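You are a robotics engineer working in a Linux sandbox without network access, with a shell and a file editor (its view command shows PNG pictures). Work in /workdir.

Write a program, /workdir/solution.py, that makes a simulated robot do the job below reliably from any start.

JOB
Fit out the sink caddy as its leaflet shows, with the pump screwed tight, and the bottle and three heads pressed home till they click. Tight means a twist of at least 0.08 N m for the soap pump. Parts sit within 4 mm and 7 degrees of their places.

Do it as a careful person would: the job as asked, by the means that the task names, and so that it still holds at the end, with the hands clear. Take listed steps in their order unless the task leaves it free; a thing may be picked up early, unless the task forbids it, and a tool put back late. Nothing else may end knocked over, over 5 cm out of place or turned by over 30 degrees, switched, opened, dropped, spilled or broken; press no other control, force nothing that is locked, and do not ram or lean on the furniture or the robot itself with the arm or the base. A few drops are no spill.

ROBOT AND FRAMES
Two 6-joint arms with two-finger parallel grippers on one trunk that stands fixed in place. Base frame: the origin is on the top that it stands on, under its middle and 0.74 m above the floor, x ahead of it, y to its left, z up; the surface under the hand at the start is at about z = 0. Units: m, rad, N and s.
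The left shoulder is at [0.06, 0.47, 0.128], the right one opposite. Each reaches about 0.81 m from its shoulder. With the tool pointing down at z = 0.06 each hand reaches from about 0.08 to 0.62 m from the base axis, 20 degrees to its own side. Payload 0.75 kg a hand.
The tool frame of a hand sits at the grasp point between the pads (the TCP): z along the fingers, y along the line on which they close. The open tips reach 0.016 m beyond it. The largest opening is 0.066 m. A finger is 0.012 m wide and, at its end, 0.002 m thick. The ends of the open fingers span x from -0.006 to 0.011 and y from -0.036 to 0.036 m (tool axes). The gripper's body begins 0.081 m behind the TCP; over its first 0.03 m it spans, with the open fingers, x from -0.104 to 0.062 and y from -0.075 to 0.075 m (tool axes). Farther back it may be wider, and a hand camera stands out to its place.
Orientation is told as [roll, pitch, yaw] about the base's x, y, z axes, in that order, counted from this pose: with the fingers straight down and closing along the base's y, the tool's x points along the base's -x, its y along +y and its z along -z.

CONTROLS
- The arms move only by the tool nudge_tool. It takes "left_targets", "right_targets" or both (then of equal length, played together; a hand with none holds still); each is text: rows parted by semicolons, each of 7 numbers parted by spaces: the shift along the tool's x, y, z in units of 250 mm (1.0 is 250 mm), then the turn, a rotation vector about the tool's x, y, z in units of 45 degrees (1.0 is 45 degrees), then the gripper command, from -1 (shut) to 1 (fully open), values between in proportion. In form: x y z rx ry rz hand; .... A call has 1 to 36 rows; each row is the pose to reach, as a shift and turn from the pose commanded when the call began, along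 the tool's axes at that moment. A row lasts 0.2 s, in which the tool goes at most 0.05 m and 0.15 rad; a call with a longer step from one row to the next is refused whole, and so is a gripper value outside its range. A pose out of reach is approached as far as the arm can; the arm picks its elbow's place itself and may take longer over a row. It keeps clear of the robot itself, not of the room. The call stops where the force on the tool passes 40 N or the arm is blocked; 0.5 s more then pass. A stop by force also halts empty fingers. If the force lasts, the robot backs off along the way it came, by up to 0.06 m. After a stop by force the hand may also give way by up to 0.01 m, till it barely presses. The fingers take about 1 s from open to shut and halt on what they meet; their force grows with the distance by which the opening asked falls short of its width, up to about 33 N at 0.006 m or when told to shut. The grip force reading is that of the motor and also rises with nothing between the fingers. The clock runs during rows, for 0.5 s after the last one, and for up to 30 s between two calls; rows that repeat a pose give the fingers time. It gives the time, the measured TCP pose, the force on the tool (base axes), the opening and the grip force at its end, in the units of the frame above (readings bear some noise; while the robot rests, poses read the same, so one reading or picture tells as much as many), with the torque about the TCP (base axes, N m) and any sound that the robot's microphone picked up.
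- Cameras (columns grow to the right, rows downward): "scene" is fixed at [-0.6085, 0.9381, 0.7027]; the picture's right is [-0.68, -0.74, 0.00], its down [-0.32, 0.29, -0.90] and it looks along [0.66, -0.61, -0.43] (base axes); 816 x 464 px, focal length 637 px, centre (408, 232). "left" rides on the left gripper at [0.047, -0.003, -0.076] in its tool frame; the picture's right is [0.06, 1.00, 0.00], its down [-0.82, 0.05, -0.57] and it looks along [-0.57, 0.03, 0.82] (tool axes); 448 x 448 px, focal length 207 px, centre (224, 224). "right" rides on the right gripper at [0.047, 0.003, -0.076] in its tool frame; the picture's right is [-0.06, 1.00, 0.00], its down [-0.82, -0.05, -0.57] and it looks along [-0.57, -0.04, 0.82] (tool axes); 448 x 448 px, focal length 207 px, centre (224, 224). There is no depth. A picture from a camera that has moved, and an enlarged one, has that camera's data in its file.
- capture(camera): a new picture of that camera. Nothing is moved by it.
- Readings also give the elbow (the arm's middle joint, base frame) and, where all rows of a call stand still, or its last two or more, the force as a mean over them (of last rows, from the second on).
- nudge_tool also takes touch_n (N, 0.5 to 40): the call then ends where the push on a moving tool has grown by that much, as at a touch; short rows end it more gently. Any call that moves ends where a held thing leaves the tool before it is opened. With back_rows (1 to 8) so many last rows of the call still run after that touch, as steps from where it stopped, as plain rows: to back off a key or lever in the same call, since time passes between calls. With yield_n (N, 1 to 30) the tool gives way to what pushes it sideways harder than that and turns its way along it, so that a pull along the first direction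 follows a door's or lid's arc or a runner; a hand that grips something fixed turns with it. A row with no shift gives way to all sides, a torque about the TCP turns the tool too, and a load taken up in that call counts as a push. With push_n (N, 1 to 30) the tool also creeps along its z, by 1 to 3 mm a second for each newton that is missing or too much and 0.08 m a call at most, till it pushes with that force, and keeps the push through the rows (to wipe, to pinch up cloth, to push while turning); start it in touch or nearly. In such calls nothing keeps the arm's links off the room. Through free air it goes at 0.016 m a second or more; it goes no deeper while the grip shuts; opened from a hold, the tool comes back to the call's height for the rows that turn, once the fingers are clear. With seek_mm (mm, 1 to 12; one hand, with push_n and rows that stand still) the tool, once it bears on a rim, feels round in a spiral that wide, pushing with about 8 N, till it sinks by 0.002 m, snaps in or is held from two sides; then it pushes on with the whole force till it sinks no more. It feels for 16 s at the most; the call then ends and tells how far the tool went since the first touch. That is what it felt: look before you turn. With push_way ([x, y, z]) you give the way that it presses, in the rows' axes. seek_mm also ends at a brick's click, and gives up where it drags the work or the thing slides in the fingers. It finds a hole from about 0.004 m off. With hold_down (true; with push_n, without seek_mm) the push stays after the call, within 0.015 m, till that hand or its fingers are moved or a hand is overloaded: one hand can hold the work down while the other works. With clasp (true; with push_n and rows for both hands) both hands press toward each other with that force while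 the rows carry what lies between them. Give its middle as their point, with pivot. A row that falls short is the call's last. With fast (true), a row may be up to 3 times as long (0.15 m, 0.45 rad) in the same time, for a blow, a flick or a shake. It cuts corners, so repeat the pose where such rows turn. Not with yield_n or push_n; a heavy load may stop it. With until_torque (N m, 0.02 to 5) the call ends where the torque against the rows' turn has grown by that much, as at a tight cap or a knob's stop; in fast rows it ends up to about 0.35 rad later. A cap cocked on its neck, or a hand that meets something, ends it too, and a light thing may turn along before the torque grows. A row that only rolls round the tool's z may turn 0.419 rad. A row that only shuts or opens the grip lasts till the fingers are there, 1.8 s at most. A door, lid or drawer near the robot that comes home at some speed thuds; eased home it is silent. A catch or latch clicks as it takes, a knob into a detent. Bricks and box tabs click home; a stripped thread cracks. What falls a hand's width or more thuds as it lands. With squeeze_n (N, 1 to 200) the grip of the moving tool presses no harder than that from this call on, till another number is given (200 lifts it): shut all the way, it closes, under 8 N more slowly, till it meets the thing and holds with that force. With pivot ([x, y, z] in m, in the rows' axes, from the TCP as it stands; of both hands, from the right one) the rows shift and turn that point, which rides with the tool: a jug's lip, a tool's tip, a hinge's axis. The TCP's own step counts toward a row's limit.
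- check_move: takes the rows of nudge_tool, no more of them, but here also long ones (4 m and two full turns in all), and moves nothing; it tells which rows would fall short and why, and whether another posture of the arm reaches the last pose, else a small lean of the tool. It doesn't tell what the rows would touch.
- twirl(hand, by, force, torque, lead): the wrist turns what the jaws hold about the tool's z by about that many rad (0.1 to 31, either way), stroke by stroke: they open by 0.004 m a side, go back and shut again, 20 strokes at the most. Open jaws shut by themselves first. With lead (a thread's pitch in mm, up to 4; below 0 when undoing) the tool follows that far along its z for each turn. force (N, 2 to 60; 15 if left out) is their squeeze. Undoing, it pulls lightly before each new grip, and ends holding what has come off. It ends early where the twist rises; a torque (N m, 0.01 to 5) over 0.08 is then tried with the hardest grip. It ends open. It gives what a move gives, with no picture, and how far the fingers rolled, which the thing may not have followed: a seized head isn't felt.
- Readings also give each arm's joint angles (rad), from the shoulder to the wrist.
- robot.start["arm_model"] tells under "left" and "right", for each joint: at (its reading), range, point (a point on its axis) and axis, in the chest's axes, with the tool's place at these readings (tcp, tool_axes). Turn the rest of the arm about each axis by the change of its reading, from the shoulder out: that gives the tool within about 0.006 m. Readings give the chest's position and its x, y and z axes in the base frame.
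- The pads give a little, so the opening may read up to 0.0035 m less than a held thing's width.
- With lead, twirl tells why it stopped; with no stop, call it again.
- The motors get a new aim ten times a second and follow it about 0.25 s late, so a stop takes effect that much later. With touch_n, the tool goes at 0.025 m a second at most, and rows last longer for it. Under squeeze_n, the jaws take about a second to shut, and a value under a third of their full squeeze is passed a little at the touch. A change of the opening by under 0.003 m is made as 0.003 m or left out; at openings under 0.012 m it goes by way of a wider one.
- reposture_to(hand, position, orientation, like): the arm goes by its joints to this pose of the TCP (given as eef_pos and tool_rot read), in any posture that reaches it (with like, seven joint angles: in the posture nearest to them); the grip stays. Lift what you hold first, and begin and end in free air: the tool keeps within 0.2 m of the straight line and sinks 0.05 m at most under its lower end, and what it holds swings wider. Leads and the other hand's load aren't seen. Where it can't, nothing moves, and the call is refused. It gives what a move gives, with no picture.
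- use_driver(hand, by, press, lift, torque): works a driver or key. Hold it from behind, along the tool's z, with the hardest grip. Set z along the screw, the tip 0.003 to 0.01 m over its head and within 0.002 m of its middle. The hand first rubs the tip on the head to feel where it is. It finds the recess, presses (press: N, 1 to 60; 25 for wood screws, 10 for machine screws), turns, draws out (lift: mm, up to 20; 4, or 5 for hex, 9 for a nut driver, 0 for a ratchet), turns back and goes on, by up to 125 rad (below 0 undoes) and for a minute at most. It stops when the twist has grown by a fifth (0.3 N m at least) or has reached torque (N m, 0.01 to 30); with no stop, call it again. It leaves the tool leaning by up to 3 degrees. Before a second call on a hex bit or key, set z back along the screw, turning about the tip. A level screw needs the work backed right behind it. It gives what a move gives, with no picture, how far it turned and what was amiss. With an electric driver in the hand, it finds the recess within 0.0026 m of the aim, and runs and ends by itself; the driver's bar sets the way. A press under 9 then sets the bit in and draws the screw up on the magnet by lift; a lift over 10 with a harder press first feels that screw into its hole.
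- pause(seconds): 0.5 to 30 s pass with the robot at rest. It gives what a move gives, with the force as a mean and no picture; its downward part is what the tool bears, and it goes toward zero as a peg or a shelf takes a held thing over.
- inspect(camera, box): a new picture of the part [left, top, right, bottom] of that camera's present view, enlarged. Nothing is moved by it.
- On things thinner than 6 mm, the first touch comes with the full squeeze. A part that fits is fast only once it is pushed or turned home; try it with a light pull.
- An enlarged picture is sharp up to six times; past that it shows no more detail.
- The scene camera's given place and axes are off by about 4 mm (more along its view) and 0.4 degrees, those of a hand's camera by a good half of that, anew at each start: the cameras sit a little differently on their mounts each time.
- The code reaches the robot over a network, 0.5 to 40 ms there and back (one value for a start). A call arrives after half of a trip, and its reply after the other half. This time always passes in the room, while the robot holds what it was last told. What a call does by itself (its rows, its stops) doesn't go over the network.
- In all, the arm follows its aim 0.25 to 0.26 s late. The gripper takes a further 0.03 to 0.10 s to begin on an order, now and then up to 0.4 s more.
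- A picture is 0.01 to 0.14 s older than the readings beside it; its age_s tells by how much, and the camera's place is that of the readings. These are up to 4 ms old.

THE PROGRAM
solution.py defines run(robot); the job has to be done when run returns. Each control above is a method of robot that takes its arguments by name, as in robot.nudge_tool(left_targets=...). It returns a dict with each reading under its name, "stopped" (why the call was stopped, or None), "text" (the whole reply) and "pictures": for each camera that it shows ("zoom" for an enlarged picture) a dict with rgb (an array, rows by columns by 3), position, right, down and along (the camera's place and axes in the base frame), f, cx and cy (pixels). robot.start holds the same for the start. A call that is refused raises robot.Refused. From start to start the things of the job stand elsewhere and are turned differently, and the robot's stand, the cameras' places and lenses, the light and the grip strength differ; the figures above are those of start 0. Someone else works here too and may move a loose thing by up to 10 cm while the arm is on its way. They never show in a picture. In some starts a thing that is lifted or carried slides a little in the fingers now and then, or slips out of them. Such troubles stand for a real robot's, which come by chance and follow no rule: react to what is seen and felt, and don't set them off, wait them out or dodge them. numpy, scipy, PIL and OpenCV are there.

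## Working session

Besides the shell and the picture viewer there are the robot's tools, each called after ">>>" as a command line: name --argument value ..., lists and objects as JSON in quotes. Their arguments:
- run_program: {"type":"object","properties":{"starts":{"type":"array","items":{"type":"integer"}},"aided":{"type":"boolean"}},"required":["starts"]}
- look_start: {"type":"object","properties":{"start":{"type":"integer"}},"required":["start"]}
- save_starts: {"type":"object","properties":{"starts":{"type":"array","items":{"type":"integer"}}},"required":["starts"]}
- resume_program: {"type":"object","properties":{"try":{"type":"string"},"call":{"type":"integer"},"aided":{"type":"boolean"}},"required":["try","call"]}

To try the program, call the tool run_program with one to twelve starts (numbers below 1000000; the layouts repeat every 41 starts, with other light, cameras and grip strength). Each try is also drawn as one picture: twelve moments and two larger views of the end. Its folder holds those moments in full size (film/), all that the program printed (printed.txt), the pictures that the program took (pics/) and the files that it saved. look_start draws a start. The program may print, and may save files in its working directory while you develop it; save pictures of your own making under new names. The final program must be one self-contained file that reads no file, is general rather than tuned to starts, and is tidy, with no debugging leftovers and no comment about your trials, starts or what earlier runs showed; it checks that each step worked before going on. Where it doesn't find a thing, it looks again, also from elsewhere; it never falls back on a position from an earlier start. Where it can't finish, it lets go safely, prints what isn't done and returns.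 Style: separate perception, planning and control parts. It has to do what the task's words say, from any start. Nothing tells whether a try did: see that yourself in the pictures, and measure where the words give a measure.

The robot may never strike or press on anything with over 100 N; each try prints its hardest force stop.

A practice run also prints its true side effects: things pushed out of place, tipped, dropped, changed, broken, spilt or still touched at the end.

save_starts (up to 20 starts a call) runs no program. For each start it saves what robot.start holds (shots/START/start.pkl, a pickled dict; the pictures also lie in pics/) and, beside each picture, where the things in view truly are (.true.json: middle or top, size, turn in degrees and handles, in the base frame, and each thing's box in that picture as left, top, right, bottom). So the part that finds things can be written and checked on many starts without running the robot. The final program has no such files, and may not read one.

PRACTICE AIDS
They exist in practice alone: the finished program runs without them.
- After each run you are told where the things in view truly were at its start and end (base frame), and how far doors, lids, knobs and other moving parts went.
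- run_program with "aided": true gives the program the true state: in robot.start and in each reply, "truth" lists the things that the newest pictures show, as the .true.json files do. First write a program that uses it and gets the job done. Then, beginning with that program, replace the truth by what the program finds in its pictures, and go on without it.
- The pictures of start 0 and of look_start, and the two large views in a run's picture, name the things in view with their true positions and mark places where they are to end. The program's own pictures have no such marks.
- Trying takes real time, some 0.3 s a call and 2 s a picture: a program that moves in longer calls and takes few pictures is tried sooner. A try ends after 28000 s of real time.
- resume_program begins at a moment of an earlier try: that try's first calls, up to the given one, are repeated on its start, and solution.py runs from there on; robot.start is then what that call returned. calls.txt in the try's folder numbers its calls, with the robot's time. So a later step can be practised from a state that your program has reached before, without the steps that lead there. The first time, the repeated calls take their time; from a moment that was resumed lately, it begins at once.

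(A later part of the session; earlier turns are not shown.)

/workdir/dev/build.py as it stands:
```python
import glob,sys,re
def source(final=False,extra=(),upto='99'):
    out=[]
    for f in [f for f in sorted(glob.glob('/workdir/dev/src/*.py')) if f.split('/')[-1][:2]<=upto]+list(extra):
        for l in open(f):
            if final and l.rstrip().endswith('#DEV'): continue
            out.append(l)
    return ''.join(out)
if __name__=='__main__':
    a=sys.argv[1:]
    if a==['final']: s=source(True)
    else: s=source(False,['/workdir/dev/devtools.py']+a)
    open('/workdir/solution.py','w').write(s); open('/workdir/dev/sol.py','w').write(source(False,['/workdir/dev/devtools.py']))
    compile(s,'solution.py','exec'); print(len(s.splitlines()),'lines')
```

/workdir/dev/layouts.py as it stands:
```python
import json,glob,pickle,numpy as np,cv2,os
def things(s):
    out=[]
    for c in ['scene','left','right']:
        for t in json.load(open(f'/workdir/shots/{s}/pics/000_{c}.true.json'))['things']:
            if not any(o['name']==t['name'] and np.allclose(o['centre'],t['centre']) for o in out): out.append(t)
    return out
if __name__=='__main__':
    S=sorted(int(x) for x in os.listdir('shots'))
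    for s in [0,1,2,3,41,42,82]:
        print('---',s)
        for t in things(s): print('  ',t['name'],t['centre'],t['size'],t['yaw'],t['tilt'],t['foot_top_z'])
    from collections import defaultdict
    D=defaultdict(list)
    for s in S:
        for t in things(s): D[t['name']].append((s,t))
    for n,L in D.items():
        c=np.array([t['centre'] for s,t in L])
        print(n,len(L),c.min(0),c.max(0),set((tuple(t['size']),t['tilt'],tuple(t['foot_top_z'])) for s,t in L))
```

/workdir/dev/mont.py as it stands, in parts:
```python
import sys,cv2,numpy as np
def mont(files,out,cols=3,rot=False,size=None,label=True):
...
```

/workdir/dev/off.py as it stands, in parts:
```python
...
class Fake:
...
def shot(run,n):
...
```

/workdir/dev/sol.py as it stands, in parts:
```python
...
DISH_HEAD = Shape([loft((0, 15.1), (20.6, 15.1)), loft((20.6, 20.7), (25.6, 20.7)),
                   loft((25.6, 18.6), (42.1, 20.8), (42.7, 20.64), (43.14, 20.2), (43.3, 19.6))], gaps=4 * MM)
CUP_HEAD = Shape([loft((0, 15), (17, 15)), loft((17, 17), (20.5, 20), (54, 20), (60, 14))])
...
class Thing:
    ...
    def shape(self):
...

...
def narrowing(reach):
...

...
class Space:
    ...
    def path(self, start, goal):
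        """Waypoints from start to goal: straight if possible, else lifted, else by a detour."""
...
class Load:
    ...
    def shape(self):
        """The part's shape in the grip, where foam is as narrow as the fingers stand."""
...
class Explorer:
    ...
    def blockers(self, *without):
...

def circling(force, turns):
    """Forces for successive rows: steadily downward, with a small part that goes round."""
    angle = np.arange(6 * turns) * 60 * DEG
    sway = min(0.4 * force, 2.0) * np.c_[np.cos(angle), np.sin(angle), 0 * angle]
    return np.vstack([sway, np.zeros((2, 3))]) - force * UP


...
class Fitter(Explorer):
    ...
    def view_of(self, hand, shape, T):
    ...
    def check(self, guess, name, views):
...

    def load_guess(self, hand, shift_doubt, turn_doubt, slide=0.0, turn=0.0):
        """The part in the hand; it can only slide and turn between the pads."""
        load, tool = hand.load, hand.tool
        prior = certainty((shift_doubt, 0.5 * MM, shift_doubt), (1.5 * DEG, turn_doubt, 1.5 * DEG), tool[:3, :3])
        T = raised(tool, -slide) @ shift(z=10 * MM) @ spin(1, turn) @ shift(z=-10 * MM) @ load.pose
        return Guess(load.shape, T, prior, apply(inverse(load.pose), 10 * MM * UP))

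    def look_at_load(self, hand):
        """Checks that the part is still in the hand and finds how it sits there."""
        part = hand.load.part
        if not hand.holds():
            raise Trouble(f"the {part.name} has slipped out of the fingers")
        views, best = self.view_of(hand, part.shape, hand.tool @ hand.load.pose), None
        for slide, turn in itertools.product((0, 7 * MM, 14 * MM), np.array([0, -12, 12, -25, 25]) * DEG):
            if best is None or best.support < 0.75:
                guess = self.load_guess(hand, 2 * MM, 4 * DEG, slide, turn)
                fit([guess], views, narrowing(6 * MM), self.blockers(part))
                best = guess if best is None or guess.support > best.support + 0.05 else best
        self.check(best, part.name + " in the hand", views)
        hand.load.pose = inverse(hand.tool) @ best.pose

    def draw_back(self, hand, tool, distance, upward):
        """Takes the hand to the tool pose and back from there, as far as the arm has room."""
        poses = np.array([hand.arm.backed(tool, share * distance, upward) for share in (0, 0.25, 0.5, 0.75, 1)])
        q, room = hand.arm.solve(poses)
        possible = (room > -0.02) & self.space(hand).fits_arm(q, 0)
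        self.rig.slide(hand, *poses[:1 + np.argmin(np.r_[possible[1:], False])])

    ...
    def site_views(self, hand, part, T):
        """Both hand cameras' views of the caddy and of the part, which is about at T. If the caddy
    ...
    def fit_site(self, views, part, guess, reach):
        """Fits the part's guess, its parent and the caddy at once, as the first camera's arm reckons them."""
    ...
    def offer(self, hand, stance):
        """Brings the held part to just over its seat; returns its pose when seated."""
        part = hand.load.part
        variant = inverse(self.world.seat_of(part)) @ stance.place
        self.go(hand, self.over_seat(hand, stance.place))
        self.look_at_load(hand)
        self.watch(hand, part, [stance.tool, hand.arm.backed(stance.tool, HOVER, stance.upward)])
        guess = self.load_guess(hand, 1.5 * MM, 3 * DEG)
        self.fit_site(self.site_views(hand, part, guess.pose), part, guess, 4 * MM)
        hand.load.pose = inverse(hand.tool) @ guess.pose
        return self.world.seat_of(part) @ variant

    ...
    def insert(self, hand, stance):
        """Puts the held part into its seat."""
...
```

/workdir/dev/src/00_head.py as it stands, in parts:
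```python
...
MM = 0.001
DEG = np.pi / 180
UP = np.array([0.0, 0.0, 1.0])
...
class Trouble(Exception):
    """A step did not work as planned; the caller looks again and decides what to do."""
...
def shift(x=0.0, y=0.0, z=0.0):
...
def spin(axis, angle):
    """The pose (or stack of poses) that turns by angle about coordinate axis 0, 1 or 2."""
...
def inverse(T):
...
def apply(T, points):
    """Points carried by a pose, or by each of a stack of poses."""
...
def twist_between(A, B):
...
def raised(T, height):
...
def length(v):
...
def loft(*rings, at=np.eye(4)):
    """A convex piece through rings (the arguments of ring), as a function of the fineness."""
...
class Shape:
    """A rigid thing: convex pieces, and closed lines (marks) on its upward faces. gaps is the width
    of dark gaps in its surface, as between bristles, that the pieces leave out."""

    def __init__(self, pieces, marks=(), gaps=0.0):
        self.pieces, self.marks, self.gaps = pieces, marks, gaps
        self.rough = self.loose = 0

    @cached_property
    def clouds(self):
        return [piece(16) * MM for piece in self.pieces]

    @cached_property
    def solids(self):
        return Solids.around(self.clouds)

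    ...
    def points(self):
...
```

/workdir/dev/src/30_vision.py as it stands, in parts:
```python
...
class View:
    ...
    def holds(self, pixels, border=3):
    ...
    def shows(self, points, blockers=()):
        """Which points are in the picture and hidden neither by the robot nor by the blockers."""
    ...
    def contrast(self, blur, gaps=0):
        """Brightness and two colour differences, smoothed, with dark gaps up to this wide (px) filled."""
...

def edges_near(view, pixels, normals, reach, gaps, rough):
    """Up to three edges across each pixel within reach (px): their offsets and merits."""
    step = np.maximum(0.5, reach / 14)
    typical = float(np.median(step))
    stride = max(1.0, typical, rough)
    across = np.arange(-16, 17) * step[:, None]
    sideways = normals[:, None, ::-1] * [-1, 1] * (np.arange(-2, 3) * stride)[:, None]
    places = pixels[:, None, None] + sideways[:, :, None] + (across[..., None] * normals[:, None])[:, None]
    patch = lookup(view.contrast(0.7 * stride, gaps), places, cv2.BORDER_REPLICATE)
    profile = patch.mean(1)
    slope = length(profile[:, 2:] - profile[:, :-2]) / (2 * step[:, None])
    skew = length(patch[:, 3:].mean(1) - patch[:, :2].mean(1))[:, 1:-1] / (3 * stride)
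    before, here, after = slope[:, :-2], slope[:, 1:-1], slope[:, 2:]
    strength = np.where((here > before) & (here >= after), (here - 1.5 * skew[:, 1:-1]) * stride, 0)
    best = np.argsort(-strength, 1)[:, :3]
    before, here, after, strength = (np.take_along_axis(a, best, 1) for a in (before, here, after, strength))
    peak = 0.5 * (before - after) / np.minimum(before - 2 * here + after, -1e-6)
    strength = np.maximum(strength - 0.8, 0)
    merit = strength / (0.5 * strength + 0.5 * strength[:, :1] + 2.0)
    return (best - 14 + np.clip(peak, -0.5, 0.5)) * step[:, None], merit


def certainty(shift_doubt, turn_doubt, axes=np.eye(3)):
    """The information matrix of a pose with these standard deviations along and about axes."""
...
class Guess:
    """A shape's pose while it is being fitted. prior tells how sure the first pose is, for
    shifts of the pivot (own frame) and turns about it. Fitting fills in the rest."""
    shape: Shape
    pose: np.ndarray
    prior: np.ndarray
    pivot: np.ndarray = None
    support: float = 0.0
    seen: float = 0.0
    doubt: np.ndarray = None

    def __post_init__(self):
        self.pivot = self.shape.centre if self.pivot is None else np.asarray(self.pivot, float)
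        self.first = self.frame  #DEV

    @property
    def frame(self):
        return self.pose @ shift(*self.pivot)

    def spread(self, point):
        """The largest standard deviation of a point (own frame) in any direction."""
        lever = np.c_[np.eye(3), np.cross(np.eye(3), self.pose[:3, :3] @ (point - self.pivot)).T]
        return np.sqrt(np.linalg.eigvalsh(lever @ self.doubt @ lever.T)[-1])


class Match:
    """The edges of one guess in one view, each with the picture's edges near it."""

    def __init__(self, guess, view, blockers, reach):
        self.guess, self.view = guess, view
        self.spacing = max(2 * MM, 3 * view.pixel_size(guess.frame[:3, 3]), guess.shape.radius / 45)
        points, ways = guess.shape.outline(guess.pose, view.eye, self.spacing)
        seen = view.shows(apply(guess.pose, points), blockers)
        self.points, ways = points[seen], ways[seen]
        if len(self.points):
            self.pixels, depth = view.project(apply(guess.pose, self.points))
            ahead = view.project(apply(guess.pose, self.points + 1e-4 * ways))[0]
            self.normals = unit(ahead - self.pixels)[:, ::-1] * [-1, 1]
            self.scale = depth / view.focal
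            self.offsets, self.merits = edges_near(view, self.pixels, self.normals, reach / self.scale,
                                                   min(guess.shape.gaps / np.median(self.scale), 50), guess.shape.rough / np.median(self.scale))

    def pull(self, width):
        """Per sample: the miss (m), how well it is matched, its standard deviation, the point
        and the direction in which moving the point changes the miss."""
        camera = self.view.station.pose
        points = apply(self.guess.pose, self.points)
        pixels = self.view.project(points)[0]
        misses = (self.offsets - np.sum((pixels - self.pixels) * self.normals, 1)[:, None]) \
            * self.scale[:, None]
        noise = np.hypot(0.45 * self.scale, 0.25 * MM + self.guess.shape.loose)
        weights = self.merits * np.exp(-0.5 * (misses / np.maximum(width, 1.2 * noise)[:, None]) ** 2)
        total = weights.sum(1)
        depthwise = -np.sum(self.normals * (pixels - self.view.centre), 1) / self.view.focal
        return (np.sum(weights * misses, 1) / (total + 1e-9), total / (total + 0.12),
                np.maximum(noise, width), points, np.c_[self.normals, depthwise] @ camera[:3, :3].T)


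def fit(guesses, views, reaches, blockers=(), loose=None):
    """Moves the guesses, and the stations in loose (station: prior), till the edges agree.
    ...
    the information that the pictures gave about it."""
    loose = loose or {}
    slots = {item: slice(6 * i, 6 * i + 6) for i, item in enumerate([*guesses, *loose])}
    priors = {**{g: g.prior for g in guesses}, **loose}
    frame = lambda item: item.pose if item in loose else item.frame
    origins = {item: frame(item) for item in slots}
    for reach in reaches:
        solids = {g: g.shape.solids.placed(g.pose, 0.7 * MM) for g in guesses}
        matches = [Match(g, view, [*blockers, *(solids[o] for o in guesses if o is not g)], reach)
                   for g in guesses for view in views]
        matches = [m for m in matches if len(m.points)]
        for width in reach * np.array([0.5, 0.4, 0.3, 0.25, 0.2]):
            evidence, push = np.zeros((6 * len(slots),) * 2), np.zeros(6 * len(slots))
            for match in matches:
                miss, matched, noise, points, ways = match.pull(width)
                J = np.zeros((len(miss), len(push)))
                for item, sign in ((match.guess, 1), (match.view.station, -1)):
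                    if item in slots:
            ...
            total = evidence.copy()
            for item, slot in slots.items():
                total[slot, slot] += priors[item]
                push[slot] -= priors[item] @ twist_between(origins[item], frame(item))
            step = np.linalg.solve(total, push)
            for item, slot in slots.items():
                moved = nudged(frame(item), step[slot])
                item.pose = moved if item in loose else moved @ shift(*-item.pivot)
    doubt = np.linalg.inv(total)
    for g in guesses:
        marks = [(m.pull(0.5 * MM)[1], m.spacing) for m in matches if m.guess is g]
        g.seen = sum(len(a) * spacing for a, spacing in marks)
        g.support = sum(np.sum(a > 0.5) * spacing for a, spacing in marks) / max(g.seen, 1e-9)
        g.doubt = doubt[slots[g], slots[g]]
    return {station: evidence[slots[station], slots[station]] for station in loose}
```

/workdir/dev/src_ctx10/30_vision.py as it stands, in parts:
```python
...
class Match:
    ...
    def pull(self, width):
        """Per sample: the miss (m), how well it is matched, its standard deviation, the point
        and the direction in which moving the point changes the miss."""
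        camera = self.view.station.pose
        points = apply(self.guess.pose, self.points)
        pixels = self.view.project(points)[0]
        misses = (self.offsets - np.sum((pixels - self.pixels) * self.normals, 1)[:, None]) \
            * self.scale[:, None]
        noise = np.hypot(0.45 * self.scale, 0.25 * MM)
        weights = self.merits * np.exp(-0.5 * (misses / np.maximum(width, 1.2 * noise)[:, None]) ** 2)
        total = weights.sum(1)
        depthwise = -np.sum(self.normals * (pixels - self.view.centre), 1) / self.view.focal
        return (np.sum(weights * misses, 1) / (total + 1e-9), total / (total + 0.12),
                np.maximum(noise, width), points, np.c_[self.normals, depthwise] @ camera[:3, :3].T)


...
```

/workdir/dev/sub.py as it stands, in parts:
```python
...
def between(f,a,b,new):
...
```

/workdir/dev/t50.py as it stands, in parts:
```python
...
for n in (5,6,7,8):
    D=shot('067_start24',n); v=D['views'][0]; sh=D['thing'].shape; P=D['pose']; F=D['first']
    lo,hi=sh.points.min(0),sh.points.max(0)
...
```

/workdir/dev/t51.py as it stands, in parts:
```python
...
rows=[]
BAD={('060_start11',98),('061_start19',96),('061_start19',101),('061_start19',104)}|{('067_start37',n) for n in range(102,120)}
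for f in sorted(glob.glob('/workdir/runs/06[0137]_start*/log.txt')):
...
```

```bash
cd /workdir; python3 - <<'E'
import sys; sys.path.insert(0,'dev'); from sub import *
sub('00_head','''gaps is the width
    of dark gaps in its surface, as between bristles, that the pieces leave out."""

    def __init__(self, pieces, marks=(), gaps=0.0):
        self.pieces, self.marks, self.gaps = pieces, marks, gaps
        self.rough = self.loose = 0
''','''Above the height
    `bristles` it consists of tufts with dark gaps between them."""

    def __init__(self, pieces, marks=(), bristles=np.inf):
        self.pieces, self.marks, self.bristles = pieces, marks, bristles
''')
sub('10_shapes','loft((25.6, 18.6), (42.1, 20.8), (42.7, 20.64), (43.14, 20.2), (43.3, 19.6))], gaps=4 * MM)','loft((25.6, 18.2), (42.1, 20.4), (42.7, 20.24), (43.14, 19.8), (43.3, 19.2))], bristles=26 * MM)')
sub('30_vision','''def edges_near(view, pixels, normals, reach, gaps, rough):
    """Up to three edges across each pixel within reach (px): their offsets and merits."""''','''def edges_near(view, pixels, normals, reach, rough):
    """Up to three edges across each pixel within reach (px): their offsets and merits. Dents of
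    the size rough (px) in them are passed over."""''')
sub('30_vision','view.contrast(0.7 * stride, gaps)','view.contrast(0.7 * stride, min(4 * rough, 50))')
sub('30_vision','''edges_near(view, self.pixels, self.normals, reach / self.scale,
                                                   min(guess.shape.gaps / np.median(self.scale), 50), guess.shape.rough / np.median(self.scale))''','''edges_near(view, self.pixels, self.normals, reach / self.scale,
                                                   bristly * MM / np.median(self.scale))''')
sub('30_vision','0.25 * MM + self.guess.shape.loose)','0.25 * MM)')
sub('30_vision','''    """The edges of one guess in one view, each with the picture's edges near it."""

    def __init__(self, guess, view, blockers, reach):''','''    """The smooth or the bristly edges of one guess in one view, each with the picture's edges near it."""

    def __init__(self, guess, view, blockers, reach, bristly):''')
sub('30_vision','''        seen = view.shows(apply(guess.pose, points), blockers)
''','''        seen = view.shows(apply(guess.pose, points), blockers) & ((points[:, 2] > guess.shape.bristles) == bristly)
''')
sub('30_vision','''if o is not g)], reach)
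                   for g in guesses for view in views]''','''if o is not g)], reach, bristly)
                   for g in guesses for view in views for bristly in {False, g.shape.bristles < np.inf}]''')
sub('30_vision','''    seen: float = 0.0
    doubt: np.ndarray = None
''','''    seen: float = 0.0
''')
between('30_vision','''
    def spread(self, point):''','''

class Match:''','')
sub('30_vision','''    doubt = np.linalg.inv(total)
''','')
sub('30_vision','''        g.doubt = doubt[slots[g], slots[g]]
''','')
E
grep -n "\.doubt\b\|spread(" dev/src/* dev/devtools.py; python3 dev/build.py; sed -i 's/^def mk.*/def mk(d,b):/; s/^    sh=Shape(\(.*\),gaps=g\*MM).*/    return Shape(\1,bristles=b)/; s/^CF=.*; S=/CF=[(0,np.inf),(-.2,.026),(-.4,.026),(-.6,.026)]; S=/' dev/t51.py; python3 dev/t51.py; sed -n '/^class Guess/,/^class Match/p' dev/src/30_vision.py
```

```text
2991 lines
look 39
(0, inf) sup [0.36 0.68 0.77] mouth [0.03 0.04 0.08] depth [-0.08  0.03  0.29] margin [-0.02  0.01  0.1 ]
(-0.2, 0.026) sup [0.82 0.88 0.93] mouth [0.16 0.23 0.3 ] depth [-0.14 -0.01  0.32] margin [0.2  0.28 0.36]
(-0.4, 0.026) sup [0.8  0.87 0.93] mouth [0.1  0.13 0.24] depth [-0.1   0.    0.37] margin [0.24 0.27 0.36]
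(-0.6, 0.026) sup [0.77 0.87 0.94] mouth [0.08 0.15 0.26] depth [-0.06  0.05  0.48] margin [0.22 0.29 0.36]
hand 30
(0, inf) sup [0.65 0.72 0.81] mouth [0.07 0.21 1.7 ] depth [-0.87  0.09  4.6 ] margin [0.04 0.07 0.11]
(-0.2, 0.026) sup [0.85 0.87 0.91] mouth [0.37 1.58 1.83] depth [-1.98  0.12  0.94] margin [0.2  0.26 0.31]
(-0.4, 0.026) sup [0.82 0.86 0.91] mouth [0.37 1.39 1.81] depth [-2.11 -0.38  0.67] margin [0.21 0.26 0.32]
(-0.6, 0.026) sup [0.83 0.87 0.9 ] mouth [0.46 1.38 1.92] depth [-2.38 -0.73  0.31] margin [0.21 0.24 0.32]
site 60
(0, inf) sup [0.6  0.75 0.83] mouth [0.03 0.04 0.13] depth [-1.64 -0.1   0.33] margin [0.13 0.27 0.36]
(-0.2, 0.026) sup [0.71 0.83 0.88] mouth [0.1  0.16 0.36] depth [-4.13  0.    0.39] margin [0.31 0.44 0.48]
(-0.4, 0.026) sup [0.71 0.83 0.88] mouth [0.08 0.14 0.28] depth [-4.18 -0.08  0.32] margin [0.28 0.42 0.5 ]
(-0.6, 0.026) sup [0.81 0.83 0.87] mouth [0.09 0.13 0.29] depth [-4.27 -0.14  0.26] margin [0.38 0.43 0.48]
class Guess:
    """A shape's pose while it is being fitted. prior tells how sure the first pose is, for
    shifts of the pivot (own frame) and turns about it. Fitting fills in the rest."""
    shape: Shape
    pose: np.ndarray
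    prior: np.ndarray
    pivot: np.ndarray = None
    support: float = 0.0
    seen: float = 0.0

    def __post_init__(self):
        self.pivot = self.shape.centre if self.pivot is None else np.asarray(self.pivot, float)
        self.first = self.frame  #DEV

    @property
    def frame(self):
        return self.pose @ shift(*self.pivot)


class Match:
```

```bash
cd /workdir; python3 - <<'E'
import sys; sys.path.insert(0,'dev'); from sub import *
between('85_skills','    def load_guess(self','    def draw_back(self','''    def load_guess(self, hand, T, shift_doubt, turn_doubt):
        """The part in the hand, about at T; it can only slide and turn between the pads."""
        prior = certainty((shift_doubt, 0.5 * MM, shift_doubt), (1.5 * DEG, turn_doubt, 1.5 * DEG), hand.tool[:3, :3])
        return Guess(hand.load.shape, T, prior, apply(inverse(T) @ hand.tool, 10 * MM * UP))

    def find_load(self, hand, views, poses):
        """The best guess of the part in the hand, fitted from these poses in turn till one agrees well."""
        best = None
        for T in poses:
            if best is None or best.support < 0.75:
                guess = self.load_guess(hand, T, 2 * MM, 4 * DEG)
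                fit([guess], views, narrowing(6 * MM), self.blockers(hand.load.part))
                best = guess if best is None or guess.support > best.support + 0.05 else best
        return best

    def look_at_load(self, hand):
        """Checks that the part is still in the hand and finds how it sits there."""
        load, tool = hand.load, hand.tool
        if not hand.holds():
            raise Trouble(f"the {load.part.name} has slipped out of the fingers")
        views = self.view_of(hand, load.part.shape, tool @ load.pose)
        best = self.find_load(hand, views, [raised(tool, -sag * MM) @ slipped(0, 0, turn) @ load.pose
                                            for sag in (0, 7, 14) for turn in SWINGS])
        self.check(best, load.part.name + " in the hand", views)
        load.pose = inverse(tool) @ best.pose

''')
sub('85_skills','''def circling(force''','''def slipped(x, z, turn):
    """A slide (mm, along the tool's axes) and a turn (degrees) between the pads."""
    return shift(x * MM, 0, (z + 10) * MM) @ spin(1, turn * DEG) @ shift(z=-10 * MM)


def circling(force''')
sub('85_skills','''DABS = ''','''SWINGS = (0, -12, 12, -25, 25)
SLIPS = sorted(itertools.product(range(-16, 17, 8), range(-16, 17, 8), SWINGS), key=np.linalg.norm)
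DABS = ''')
sub('85_skills','''        part = hand.load.part
        variant = inverse''','''        load, part = hand.load, hand.load.part
        variant = inverse''')
sub('85_skills','''        guess = self.load_guess(hand, 1.5 * MM, 3 * DEG)
        self.fit_site(self.site_views(hand, part, guess.pose), part, guess, 4 * MM)
        hand.load.pose = inverse(hand.tool) @ guess.pose
''','''        views = self.site_views(hand, part, hand.tool @ load.pose)
        poses = [load.pose] + [slipped(*slip) @ inverse(load.hold.tool) for slip in SLIPS]
        guess = self.load_guess(hand, self.find_load(hand, views, hand.tool @ poses).pose, 1.5 * MM, 3 * DEG)
        self.fit_site(views, part, guess, 4 * MM)
        load.pose = inverse(hand.tool) @ guess.pose
''')
E
python3 dev/build.py; cat > dev/t52.py <<'E'
from off import *
import time
for run,n in (('067_start24',12),('067_start24',16),('067_start24',43),('067_start24',47),('067_start37',107),('061_start19',96)):
    D=shot(run,n); sh=D['thing'].shape; tool=min(D['tools'],key=lambda T:length(T[:3,3]-D['first'][:3,3])); L=inverse(tool)@D['first']; t=time.time(); best=None
    for k,s in enumerate(SLIPS):
        T=tool@slipped(*s)@L; G=Guess(sh,T,certainty((2*MM,.5*MM,2*MM),(1.5*DEG,4*DEG,1.5*DEG),tool[:3,:3]),apply(inverse(T)@tool,10*MM*UP)); fit([G],D['views'],narrowing(6*MM),D['blockers'])
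        if best is None or G.support>best.support+.05: best=G; print('  ',k,s,round(G.support,2))
        if best.support>.75: break
    print(run,n,round(time.time()-t,1),twist_between(D['first'],best.pose)/np.repeat([MM,DEG],3))
E
python3 dev/t52.py
```

```text
3005 lines
   0 (0, 0, 0) 0.58
   1 (-8, 0, 0) 0.73
   12 (-8, 0, 12) 0.9
067_start24 12 0.6 [-9.8  -0.97 -1.49 -2.18 19.54  0.36]
   0 (0, 0, 0) 0.9
067_start24 16 0.0 [-7.72 -0.08 -1.59 -1.24 17.61  0.92]
   0 (0, 0, 0) 0.43
   10 (0, 0, 12) 0.86
067_start24 43 0.5 [-12.12  -1.95  -4.45  -4.55  30.18  -0.55]
   0 (0, 0, 0) 0.5
   10 (0, 0, 12) 0.93
067_start24 47 0.5 [-12.04  -1.56  -1.35  -3.7   29.02   0.15]
   0 (0, 0, 0) 0.41
   2 (0, -8, 0) 0.88
067_start37 107 0.4 [ 0.15  0.43 13.06  1.86 -0.32 -0.92]
   0 (0, 0, 0) 0.54
   14 (0, -8, 12) 0.86
061_start19 96 1.9 [-11.83  -6.03   6.93  -8.93  17.71  -0.42]
```

```bash
cd /workdir; cat dev/src/55_regrasp.py dev/src/80_explore.py
```

```text
# ======================================================================================
# Planning: which hand takes a part how, and where it changes its grip on the way
# ======================================================================================

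REGRASP_COST = 1.2


@dataclass
class Stance:
    """A hand's pose at a part that rests at `place`; upward tells the way in and out (see Kinematics.backed)."""
    side: str
    hold: Hold
    tool: np.ndarray
    place: np.ndarray
    upward: float
    cost: float


class Stances:
    """The best stance for each of some places and each of some (side, hold) options."""

    def __init__(self, spaces, options, places, symmetries, lift, lean_cost, slant=0.55):
        self.options, self.places = options, np.array(places)
        self.cost = np.full((len(places), len(options)), np.inf)
        self.choices = {}
        for k, (side, hold) in enumerate(options):
            turned = self.places[:, None] @ symmetries
            costs, upward = rate_stances(spaces[side], hold, turned @ hold.tool, lift, lean_cost, slant)
            best = np.arange(len(places)), costs.argmin(1)
            self.cost[:, k] = costs[best] + hold.cost
            self.choices[k] = turned[best], upward[best]

    def stance(self, place, option):
        (side, hold), (turned, upward) = self.options[option], self.choices[option]
        return Stance(side, hold, turned[place] @ hold.tool, turned[place], upward[place], self.cost[place, option])


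def rate_stances(space, hold, tools, lift, lean_cost, slant):
    """The cost of each tool pose (infinite where it won't do) and the best way in to it. slant is
    how much the closing line may rise."""
    size, tools = tools.shape[:-2], tools.reshape(-1, 4, 4)
    cost, upward = np.full(len(tools), np.inf), np.zeros(len(tools))
    space = space.with_gap(hold.gap)
    left = np.flatnonzero((tools[:, 2, 2] < -0.3) & (np.abs(tools[:, 2, 1]) < slant))
    q, room = space.arm.solve(tools[left])
    above = raised(tools[left], lift)
    good = np.minimum(room, space.arm.solve(space.arm.within_reach(above, above[:, :3, 3], 3 * DEG))[1]) > 0.03
    room = np.minimum(room, space.arm.solve(above)[1])
    good[good] = space.allows(q[good], 1.5 * MM)
    left, q, room = left[good], q[good], room[good]
    plain = lean_cost * np.arccos(np.minimum(-tools[left, 2, 2], 1)) ** 2 + 2 * np.maximum(0.25 - room, 0) \
        + 0.5 * ~space.allows(q, 3.5 * MM) + 0.2 * ~space.allows(q, 8 * MM) \
        + 0.06 * q[:, 3] ** 2 + 0.15 * np.maximum(q[:, 1], 0) ** 2 + 2 * np.abs(tools[left, 2, 1]) \
        + 1.2 * np.maximum(0.75 - q[:, 2] + space.arm.crook, 0)
    for way in (0.0, 0.5, 1.0):
        good = np.isinf(cost[left])
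        for distance, margin in ((HOVER, 5 * MM), (45 * MM, 2 * MM), (20 * MM, 1.5 * MM)):
            there, room = space.arm.solve(space.arm.backed(tools[left[good]], distance, way))
            good[good] = (room > 0.02) & (np.abs(there - q[good]).max(1) < 1.0) & space.allows(there, margin)
        cost[left[good]], upward[left[good]] = plain[good] + 0.4 * way, way
    return cost.reshape(size), upward.reshape(size)


def open_spots(terrain):
    """Spots of open table, the roomiest and most central first."""
    spots = np.array([(x, y, 0) for x in np.arange(0.1, 0.52, 0.035) for y in np.arange(-0.42, 0.43, 0.035)])
    room = sum(terrain.height(spots, margin) < 3 * MM for margin in (44 * MM, 60 * MM, 80 * MM))
    chosen = []
    for k in np.argsort(np.abs(spots[:, 1]) + np.abs(spots[:, 0] - 0.25) - room):
        if room[k] and all(length(spots[k] - other) > 0.09 for other in chosen):
            chosen.append(spots[k])
    return chosen


def free_places(terrain, kind):
    """Poses in which a part may be set down on open table, and what each costs."""
    places, costs, chosen = [], [], open_spots(terrain)
    for rest, cost in [(rest, 0.0) for rest in kind.rests[:kind.stable]] + [(rest, 1.0) for rest in kind.spills if rest[2, 2] > -0.5]:
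        rest = shift(*-apply(rest, kind.shape.centre)[:2]) @ rest
        yaws = np.arange(0, 360 / kind.repeats(rest), 30) * DEG
        places += [shift(*spot) @ spin(2, yaw) @ rest for spot in chosen[:16] for yaw in yaws]
        costs += [cost] * (len(places) - len(costs))
    places = np.array(places).reshape(-1, 4, 4)
    free = terrain.clears(raised(places, 20 * MM), skin_of(kind.shape, 14 * MM), 15 * MM)
    return places[free], np.array(costs)[free]


def crowding(first, second):
    """What it costs that the hands come close in two holds on the same part; infinite if they might touch."""
    palm, fingers = PALM.solids.placed(first.tool), Solids.joined([FINGER.solids.placed(T) for T in finger_poses(first.tool, first.gap)])
    points = apply(second.tool, np.vstack([hand_points(round(second.gap, 3), 6 * MM), skin_of(PALM, 14 * MM)]))
    gap = palm.distance(points).min()
    return 60 * max(55 * MM - gap, 0) if gap > 20 * MM and fingers.distance(points).min() > 4 * MM else np.inf


class Route:
    """Plans a part's way to its seat. spaces: the room for each arm without the part itself."""

    def __init__(self, spaces, part, seat, shunned):
        self.spaces, self.part, self.kind, self.shunned = spaces, part, part.kind, shunned
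        self.options = [(side, hold) for side in SIDES for hold in self.kind.holds]
        self.seat = seat

    @cached_property
    def finishes(self):
        return self.at_seat(self.options)

    def at_seat(self, options):
        return Stances(self.spaces, options, [self.seat], self.kind.symmetries, self.part.entry - 2 * MM, 0.8)

    def penalty(self, purpose, options):
        return np.array([self.shunned.get((purpose, side, hold), 0.0) for side, hold in options])

    @cached_property
    def starts(self):
        return Stances(self.spaces, self.options, [self.part.pose], self.kind.symmetries, self.part.depth, 0.25)

    def blocked(self):
        return not np.isfinite(self.starts.cost).any()

    def from_rest(self):
        """The stance in which to pick the part up where it is now."""
        costs = self.starts.cost[0] + self.penalty("pick", self.options)
        return self.starts.stance(0, self.onward(self.options, costs, self.finishes)[0])

    def aside(self, options, costs):
        """Which of the options is best for setting the part down on open table, and the stance there."""
        usable = np.flatnonzero(np.isfinite(costs))
        cost, index, _, stance = self.by_table([options[k] for k in usable], costs[usable])
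        if not np.isfinite(cost):
            raise Trouble(f"there is no room for the {self.part.name}")
        return usable[index], stance()

    def from_hand(self, side, hold):
        """Where to take the part that is held thus: ("seat", stance), ("table", stance) or
        ("hand", (giver's stance, taker's stance))."""
        options = [(side, hold)]
        return self.onward(options, np.zeros(1), self.at_seat(options))[1:]

    def for_turning(self):
        """A stance from straight above from which the hand can turn the seated part all round."""
        hold = min(self.kind.holds, key=lambda hold: hold.tool[2, 2])
        hold = Hold(shift(z=3 * MM) @ hold.tool, hold.width)
        place = shift(*self.part.pose[:2, 3], self.seat[2, 3] + 5 * MM)
        stances = Stances(self.spaces, [(side, hold) for side in SIDES], [place], self.kind.symmetries, 0.0, 0.0)
        costs = stances.cost[0] + self.penalty("turn", stances.options)
        for k, side in enumerate(SIDES):
            space = self.spaces[side].with_gap(OPEN)
            costs[k] += 5 * np.mean(~space.allows(space.arm.solve(place @ self.kind.symmetries @ hold.tool)[0], 2 * MM))
        LOG("   turning", costs)  #DEV
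        if not np.isfinite(costs.min()):
            raise Trouble(f"no hand can reach the {self.part.name} from above")
        return stances.stance(0, np.argmin(costs))

    def roll_span(self, side, q):
        """Between which rolls of the wrist, on either side of the present one, the hand is free."""
        rolls = np.linspace(-2.8, 2.8, 57)
        free = self.spaces[side].with_gap(OPEN).allows(np.c_[np.tile(q[:5], (len(rolls), 1)), rolls], 2 * MM)
        blocked = rolls[~free]
        low, high = blocked[blocked < q[5]].max(initial=-2.9) + 0.1, blocked[blocked >= q[5]].min(initial=2.9) - 0.1
        if high - low < 0.5:
            raise Trouble(f"there is no room to turn the {self.part.name}")
        return low, high

    def in_place(self, purpose, holds):
        """The best stance, with one of these holds, at the part that stands in its parent, or None."""
        options = [(side, hold) for side in SIDES for hold in holds]
        stances = Stances(self.spaces, options, [self.part.pose], self.kind.symmetries, 0.0, 0.8)
        costs = stances.cost[0] + self.penalty(purpose, options)
        return stances.stance(0, np.argmin(costs)) if np.isfinite(costs.min()) else None

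    def onward(self, options, costs, finishes):
        """The best of the options that have these costs so far, and its next destination."""
        direct = costs + finishes.cost[0] + self.penalty("seat", options)
        first = int(np.argmin(direct))
        plans = [(direct[first], first, "seat", lambda: finishes.stance(0, first))]
        usable = np.flatnonzero(np.isfinite(costs))
        if len(usable) and direct[first] > costs.min() + REGRASP_COST + self.finishes.cost.min():
            change = self.by_table if self.kind.stable else self.by_hand
            cost, index, purpose, stance = change([options[k] for k in usable], costs[usable])
            plans.append((cost, usable[index], purpose, stance))
        cost, index, purpose, stance = min(plans, key=lambda plan: plan[0])
        if not np.isfinite(cost):
            raise Trouble(f"no way was found to bring the {self.part.name} to its place")
        LOG("   route", self.part.name, purpose, round(cost, 2))  #DEV
        return index, purpose, stance()

    def remaining(self):
        return self.finishes.cost[0] + self.penalty("seat", self.options)

    @cached_property
    def places(self):
        return free_places(self.spaces["left"].terrain, self.kind)

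    def on_table(self, options):
        places, costs = self.places
        stances = Stances(self.spaces, options, places, self.kind.symmetries, 8 * MM, 0.25)
        stances.cost += costs[:, None] / 2
        return stances

    def by_table(self, options, costs):
        if not len(self.places[0]):
            return np.inf, 0, "table", None
        first = self.on_table(options)
        so_far = costs + first.cost + self.penalty("table", options) + REGRASP_COST
        last = np.flatnonzero(np.isfinite(self.remaining()))
        ahead = (self.on_table([self.options[k] for k in last]).cost + self.remaining()[last]).min(1, initial=np.inf)
        if (so_far + ahead[:, None]).min() > costs.min() + 2 * REGRASP_COST + 2.0:
            steps = self.on_table(self.options).cost
            for _ in range(2):
                in_hand = (steps + ahead[:, None]).min(0) + REGRASP_COST
                ahead = np.minimum(ahead, (steps + in_hand).min(1))
        place, index = np.unravel_index(np.argmin(so_far + ahead[:, None]), so_far.shape)
        return so_far[place, index] + ahead[place], index, "table", lambda: first.stance(place, index)

    def by_hand(self, options, costs):
        """The best handover. A plate that is held by its edges is tilted for it; where the taker
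        can't finish, it may pass the plate back."""
        by_edges = options[0][1].width > 10 * MM
        places = np.array([shift(x, y, z) @ spin(2, yaw * DEG) @ spin(1, tilt * DEG) @ spin(0, lean * DEG)
                           for x, y, z in ((0.26, 0, 0.17), (0.2, 0, 0.21), (0.32, 0, 0.22))
                           for yaw in range(0, 360, 30) for lean in (-25, 0, 25) for tilt in ((-45, 45) if by_edges else (0,))])
        unturned, remaining = np.eye(4)[None], self.remaining()
        if by_edges:
            remaining = np.minimum(remaining, remaining.min() + 3 * REGRASP_COST)
        takers = [(side, Hold(S @ hold.tool, hold.width), cost) for (side, hold), cost in zip(self.options, remaining)
                  for S in self.kind.symmetries if np.isfinite(cost) and hold.width < 10 * MM]
        giving = Stances(self.spaces, options, places, unturned, 0.0, 0.2, 0.85)
        taking = Stances(self.spaces, [taker[:2] for taker in takers], places, unturned, 0.0, 0.2, 0.85)
        total = (costs + giving.cost)[:, :, None] + (taking.cost + [taker[2] for taker in takers])[:, None] + REGRASP_COST
        for (i, (side, hold)), (j, (other, taken, _)) in itertools.product(enumerate(options), enumerate(takers)):
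            if np.isfinite(total[:, i, j]).any():
                total[:, i, j] += np.inf if side == other else crowding(hold, taken)
        for flat in np.argsort(total, axis=None)[:200]:
            place, i, j = np.unravel_index(flat, total.shape)
            pair = giving.stance(place, i), taking.stance(place, j)
            if np.isfinite(total[place, i, j]) and self.can_meet(*pair):
                return total[place, i, j], i, "hand", lambda: pair
        return np.inf, 0, "hand", None

    def can_meet(self, giving, taking):
        """Whether the taker can come straight at the giver from a distance, with the arms well apart."""
        giver, taker = self.spaces[giving.side].arm, self.spaces[taking.side].arm
        q, room = taker.solve(np.array([taking.tool, taker.backed(taking.tool, 2 * HOVER, 0)]))
        near, far = ball_gaps(arm_balls(giver, giver.solve(giving.tool)[0]), arm_balls(taker, q))
        return not giving.upward + taking.upward and room.min() > 0.02 and min(near[:8].min(), near[:, :8].min(), far.min()) > 0.03


# ======================================================================================
# Control: moving about and looking
# ======================================================================================

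class Explorer:
    """Moves the arms through free space and keeps the model of the table up to date."""

    def __init__(self, robot):
        self.rig, self.world = Rig(robot), World()
        self.hands = list(self.rig.hands.values())
        self.surveys = 0
        self.remap()

    def carrier(self):
        return next((hand for hand in self.hands if hand.load), None)

    def loads(self, *without):
        return [hand.load.part.shape.solids.placed(hand.tool @ hand.load.pose, 0.7 * MM)
                for hand in self.hands if hand.load and hand.load.part not in without]

    def blockers(self, *without):
        return self.world.solids(*without) + self.loads(*without)

    def terrain_with(self, *layouts):
        """The terrain of the layouts (thing: pose or None) taken together."""
        placed = [(POLE, np.eye(4))] + [(FOOT_GUARD, hand.arm.base) for hand in self.hands]
        placed += [(thing.shape, T) for layout in layouts for thing, T in layout.items() if T is not None]
        return Terrain(placed, self.world.edges)

    def remap(self):
        self.terrain = self.terrain_with(self.world.layout())

    def space(self, hand):
        other = self.rig.other(hand)
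        load = hand.load and (hand.load.part.shape, hand.load.pose)
        return Space(hand.arm, self.terrain, arm_balls(other.arm, other.q), max(hand.gap, 0), load)

    def go(self, hand, q):
        if hand.adrift:
            self.rig.set_aim(hand, hand.q - hand.arm.droop(hand.q)[0])
        if travel(q - hand.q) > 0.03:
            self.rig.follow(hand, self.space(hand).path(hand.q, q))

    def go_to(self, hand, T):
        self.go(hand, hand.arm.reach(T[None])[0])

    def reached(self, hand, q):
        """Like go, for a posture that can be done without."""
        try:
            self.go(hand, q)
        except Trouble as trouble:
            LOG("   not reached:", trouble)  #DEV
            return False
        return True

    def rise(self):
        for hand in self.hands:
            self.rig.set_aim(hand, lifted(hand.q, 0.03))
            self.rig.follow(hand, densely([hand.q, lifted(hand.q, 0.25)], 0.02))
        for hand in self.hands:
            self.go(hand, PARKED)

    def survey(self, hand, variant):
        """Overviews of this arm's half of the table: per station a plain and two enlarged ones."""
        sign = 1 if hand.side == "left" else -1
        found = []
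        for x, y in ((0.1, 0.42), (0.31, 0.42), (0.52, 0.42), (0.52, 0.14), (0.31, 0.14), (0.1, 0.14)):
            point = np.array([x + 0.05 * np.sin(2 * variant), sign * (y - 0.045 * (variant % 3)), 0.02])
            q, cameras = viewpoints(self.space(hand), point, (0.36, 0.42), np.array([0, 12, 24, 34]) * DEG)
            cost = 0.15 * travel(q - hand.q) + angle_between(cameras[:, :3, 3] - point, UP) \
                + 2 * np.abs(cameras[:, variant % 2, 0])
            if len(q) and self.reached(hand, q[np.argmin(cost)]):
                station = self.rig.station(hand.side)
                station.robot = Solids.joined([station.robot, *self.loads()])
                found.append([self.rig.picture(station, box) for box in (None, (0, 0, 236, 236), (212, 0, 448, 236))])
        self.go(hand, PARKED)
        return found

    def study_caddy(self, hand, caddy, sightings, taken):
        """Views the caddy in widely different postures; returns its pose after calibrating."""
        arms = {h.side: h.arm for h in self.hands}
        top = apply(caddy, RIM * UP)
        q, cameras = viewpoints(self.space(hand), top, (0.22, 0.32, 0.44), np.array([0, 20, 38, 50]) * DEG)
        worth = (0.6 + 0.4 * np.abs(cameras[:, :3, 0] @ caddy[:3, 0])) / length(cameras[:, :3, 3] - top) ** 0.3
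        chosen = [q[np.argmax(worth)]]
        while len(chosen) < 11:
            chosen.append(q[np.argmax(travel(q[:, None] - chosen).min(1) * worth)])
        while chosen:
            index = np.argmin(travel(np.array(chosen) - hand.q)) if len(chosen) < 11 else 0
            if not self.reached(hand, chosen.pop(index)):
                continue
            station = self.rig.station(hand.side)
            known = sum(s.side == hand.side for s in sightings) >= 2
            outline = apply(caddy, CADDY.points * [1.1, 1.3, 1])
            views = [self.rig.close_up(station, outline) if known else self.rig.picture(station)]
            KEPT.append(views)  #DEV
            taken.append(views)
            sighting = locate_on_caddy(views, caddy, known)
            if sighting:
                sightings.append(sighting)
                caddy = calibrate(arms, sightings, caddy)[0]
        self.go(hand, PARKED)
        return caddy

    def overviews(self):
        """Overviews of the whole table, from other viewpoints each time."""
        self.surveys += 1
        return [views for hand in self.hands for views in self.survey(hand, self.surveys - 1)]

    def get_bearings(self):
        """Finds the caddy and calibrates both arms. Returns the overviews."""
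        for _ in range(4):
            overviews = self.overviews()
            caddy = find_caddy(overviews)
            if caddy is None:
                continue
            sightings, taken = [], list(overviews)
            for hand in self.hands:
                caddy = self.study_caddy(hand, caddy, sightings, taken)
            for reaches in ([5, 3, 2, 1.5], [2.5, 1.5, 1.2]):
                for views in taken:
                    self.rig.locate(views[0].station)
                sightings = [s for s in (sight_caddy(views, caddy, np.array(reaches) * MM) for views in taken) if s]
                caddy, misses = calibrate({h.side: h.arm for h in self.hands}, sightings, caddy)
            LOG("calibration", [sum(s.side == side for s in sightings) for side in SIDES], misses.round(1))  #DEV
            if all(sum(s.side == side and miss < 7 for s, miss in zip(sightings, misses)) >= 8 for side in SIDES):
                for views in overviews:
                    self.rig.locate(views[0].station)
                self.world.caddy.pose = caddy
                return overviews
            for hand in self.hands:
                hand.arm.set_errors(np.zeros(18))
        raise Trouble("the caddy was not found")

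    def take_stock(self, overviews):
        """Updates the model from these overviews, and from further ones if something is missing."""
        held = [hand.load.part for hand in self.hands if hand.load]
        missing = self.world.take_stock(overviews, held)
        dump(self.rig, overviews, "st%d.pkl" % self.surveys, caddy=self.world.caddy.pose)  #DEV
        self.remap()
        if missing:
            self.world.take_stock(overviews + self.overviews(), held)
            self.remap()
```

```bash
cd /workdir; grep -H "TROUBLE" runs/0{4,5}*/log.txt runs/06[0137]*/log.txt 2>/dev/null | grep -i "slip\|left the\|leaves" | cut -c6-120; cat dev/x7.py; cat dev/drops.py | head -30; sed -n '/^class Rig/,$p' dev/src/70_control.py | head -120
```

```text
056_start22/log.txt:TROUBLE 307 stopped in row 6 (left hand): the held thing left the tool; the commanded pose is n
060_start11/log.txt:TROUBLE 562 stopped in row 10 (right hand): the held thing left the tool; the commanded pose is
060_start8/log.txt:TROUBLE 958 the red pad has slipped out of the fingers
061_start27/log.txt:TROUBLE 130 stopped in row 11 (left hand): the held thing left the tool; the commanded pose is 
063_start22/log.txt:TROUBLE 559 stopped in row 7 (right hand): the held thing left the tool; the commanded pose is 


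# ---- dev: drop each part once while it is carried ----
class Dropper(Job):
    def __init__(s, robot):
        super().__init__(robot); s.dropped = set(); s.rng = np.random.default_rng(int(os.getcwd().split('start')[-1]) + int(os.getcwd().split('/')[-1][:3])); s.armed = False
        send = s.rig.send

        def sending(hand, aims, **options):
            if s.armed and hand.load and len(aims) > 8:
                s.armed = False; send(hand, aims[:s.rng.integers(5, min(len(aims), 14))]); LOG('DROP', hand.load.part.name, hand.tool[:3, 3] * 1e3)
                s.rig.grip(hand, min(hand.gap + 8 * MM, OPEN)); s.rig.grip(hand, 0)
                raise Trouble('dropped on purpose')
            return send(hand, aims, **options)
        s.rig.send = sending

    def pick(s, part, stance):
        super().pick(part, stance)
        if part not in s.dropped:
            s.dropped.add(part); s.armed = s.rng.random() < (1 if 'head' in part.name or 'first' in part.name else 0.45)

    def finish(s, part):
        try:
            if part.parent.fitted or part.parent is s.world.caddy: super().finish(part)
        except Trouble as t:
            print('FAILED', t); LOG('FAILED', t); s.rig.robot.capture(camera='scene'); pickle.dump(s.rig.robot.truths, open('truths.pkl', 'wb')); s.retreat(); s.empty_hands()
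            s.world.parts.remove(part)
            for q in [q for q in s.world.parts if q.parent is part or q.parent.parent is part]: s.world.parts.remove(q)


Job = Dropper
import sys,glob,pickle,re,numpy as np
N={'first divider':'caddy divider','second divider':'caddy divider','bottle':'dish soap bottle','pump':'soap pump','pump head':'pump head','dish handle':'dish brush handle','cup handle':'cup brush handle','dish head':'dish brush head','cup head':'cup brush head'}
for run in sorted(glob.glob('/workdir/runs/%03d_start*'%int(sys.argv[1]))):
    L=open(run+'/log.txt').read(); TT=pickle.load(open(run+'/truths.pkl','rb')); print(run.split('/')[-1])
    for m in re.finditer(r'DROP ([a-z ]+) \[(.*)\]\n(?:.*\n)*?TROUBLE (\d+)',L):
        name,p,n=m[1],np.array(m[2].split(),float)/1e3,int(m[3]); rest=L[m.end():]
        e=re.search(r'CHECKPOINT (?!%s|picked|released)'%name,rest); seg=rest[:e.start()] if e else rest
        c=re.search(r'CHECKPOINT %s (\d+)'%name,seg); n2=int(c[1]) if c else n+50
        C=[t for k,T in TT if n+12<k<=n2 for t in T if t['name']==N.get(name,'washing-up pad')][::-1]
        t=min(C,key=lambda t:round(np.linalg.norm(np.array(t['centre'][:2])-p[:2]),2) if N.get(name) in(None,'caddy divider') else 0,default=None)
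        print('  %-14s cp %4d from %s ->'%(name,n2,(p*1e3).round().astype(int)),t and (t['centre'],t['tilt']),'FAILED' if 'FAILED' in seg else 'ok',seg.count('TROUBLE'))
class Rig:
    """The robot's controls in terms of joint paths, true poses and views. clicks counts the
    latches that were heard to take, and pops those that were heard to let go."""

    def __init__(self, robot):
        self.robot = robot
        self.hands = {side: Hand(side, robot.start) for side in SIDES}
        self.pictures = {name: (p["f"], np.array([p["cx"], p["cy"]]), np.array(p["rgb"].shape[1::-1]))
                         for name, p in robot.start["pictures"].items()}
        self.scene_pose = camera_pose(robot.start["pictures"]["scene"])
        self.clicks = self.pops = 0

    def other(self, hand):
        return self.hands[SIDES[1 - SIDES.index(hand.side)]]

    def call(self, control, **arguments):
        try:
            reply = getattr(self.robot, control)(**arguments)
        except self.robot.Refused as refusal:
            raise Trouble(f"{control} was refused: {refusal}") from None
        if "left_eef_pos" in reply:
            for hand in self.hands.values():
                hand.read(reply)
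        heard = str(reply.get("heard"))
        self.clicks += heard.count("snap") + heard.count("click")
        self.pops += heard.count("pop")
        return reply

    def doubt_aims(self):
        """After a stop the robot may have changed the command of either arm."""
        for hand in self.hands.values():
            hand.adrift = True

    def set_aim(self, hand, q):
        """Makes the arm's command known exactly by stating it anew."""
        T = hand.arm.told_tool(q)
        R = (T @ DOWNWARD)[:3, :3]
        angles = [np.arctan2(R[2, 1], R[2, 2]), -np.arcsin(R[2, 0]), np.arctan2(R[1, 0], R[0, 0])]
        self.call("reposture_to", hand=hand.side, position=T[:3, 3].tolist(),
                  orientation=[float(a) for a in angles], like=np.insert(q, 2, 0).tolist())
        hand.aim, hand.adrift = q, False

    def rows(self, hand, aims):
        """The rows for as many of the aims (joint angles) as one call can take."""
        steps = inverse(hand.arm.told_tool(hand.aim)) @ hand.arm.told_tool(aims[:36])
        turns = np.array([vector_of(T[:3, :3]) for T in steps])
        count = 1 + np.argmax(np.r_[length(turns[:-1]) > 2.4, True])
        return [" ".join(f"{value:.6f}" for value in (*(T[:3, 3] / 0.25), *(turn / (45 * DEG)), hand.opening))
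                for T, turn in zip(steps[:count], turns)]

    def send(self, hand, aims, **options):
        """Plays one row for each of the aims; returns the last reply."""
        while len(aims):
            rows = self.rows(hand, aims)
            reply = self.call("nudge_tool", **{hand.side + "_targets": "; ".join(rows)}, **options)
            if reply["stopped"] or any("out of reach" in key for key in reply):
                hand.aim, hand.adrift = hand.q, True
                raise Trouble(reply["stopped"] or "the arm fell short of a pose")
            hand.aim, aims = aims[len(rows) - 1], aims[len(rows):]
        MOVE(hand, reply)  #DEV
        return reply

    def check_reach(self, hand, T):
        q = hand.arm.reach(T[None], hand.q, 1.2)[0]
        rows = self.rows(hand, np.linspace(hand.aim, q - hand.arm.droop(q)[0], 8)[1:])
        if "fall short" in self.call("check_move", **{hand.side + "_targets": "; ".join(rows)})["text"]:
            raise OutOfReach("the arm cannot go all the way to the part")

    def grip(self, hand, gap, squeeze=200):
        hand.opening = 2 * gap / OPEN - 1
        self.send(hand, hand.aim[None], squeeze_n=squeeze)

    def pinch(self, hand, soft):
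        """Shuts the fingers: hard, or lightly and with time for foam to give."""
        for _ in range(6 if soft else 1):
            gap = hand.gap
            self.grip(hand, 0, 8 if soft else 200)
            if abs(gap - hand.gap) < 0.5 * MM:
                break

    def slide(self, hand, *poses, speed=0.08, **options):
        """Takes the tool straight to each of the poses in turn."""
        way = []
        for start, end in zip((hand.tool, *poses), poses):
            twist = twist_between(start, end)
            shares = np.linspace(0, 1, int(length(twist[:3]) / (4 * MM) + length(twist[3:]) / 0.03) + 2)
            way += [nudged(start, share * twist) for share in shares]
        self.follow(hand, hand.arm.reach(np.array(way), hand.q), speed, **options)

    def ease(self, hand, T, rounds=1, tolerance=0.6 * MM):
        """Corrects the command by the joints' misses, allowing for their friction, till the
        tool is at T or something resists. Returns the tool's miss."""
        q = hand.arm.reach(T[None], hand.q)[0]
        sag, lag = hand.arm.droop(q)
        for _ in range(rounds):
            away, miss = hand.tool[:3, 3] - T[:3, 3], q - hand.q
            distance = length(away)
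            if distance < tolerance and np.abs(miss).max() < 0.012 or hand.force @ unit(away) > RESISTANCE:
                break
            leaning = np.clip((hand.aim - hand.q + sag) / lag, -1, 1)
            change = (np.abs(miss) > DEADBAND) * (miss + 0.8 * lag * (np.sign(miss) - leaning))
            self.send(hand, np.linspace(hand.aim, hand.aim + change, int(distance / (6 * MM) + np.abs(miss).max() / 0.05) + 3)[1:])
        return hand.tool[:3, 3] - T[:3, 3]

    def bear(self, hand, T, point, forces, roll=0.0):
        """Aims the tool at T and, one row each, bears on the point with the forces (N), while
        the wrist rolls on by so much."""
        q = hand.arm.reach(T[None], hand.q)[0]
        sag, lag = hand.arm.droop(q)
        J = hand.arm.jacobian(q, point)
        sinking = np.clip(np.linalg.solve(J, [0, 0, -1, 0, 0, 0]), -1, 1)
        aims = q - sag + 0.6 * lag * sinking + forces @ J[:3] / STIFFNESS
        aims[:, 5] += np.linspace(0, roll, len(aims))
        ramp = np.linspace(hand.aim, aims[0], int(np.abs(aims[0] - hand.aim).max() / 0.03) + 1, endpoint=False)[1:]
        self.send(hand, np.vstack([ramp, aims]))

    def follow(self, hand, path, speed=0.22, rest=1, **options):
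        """Goes along a dense path of joint angles, easing in and out."""
        sag, lag = hand.arm.droop(path)
        ahead = np.zeros_like(path)
```

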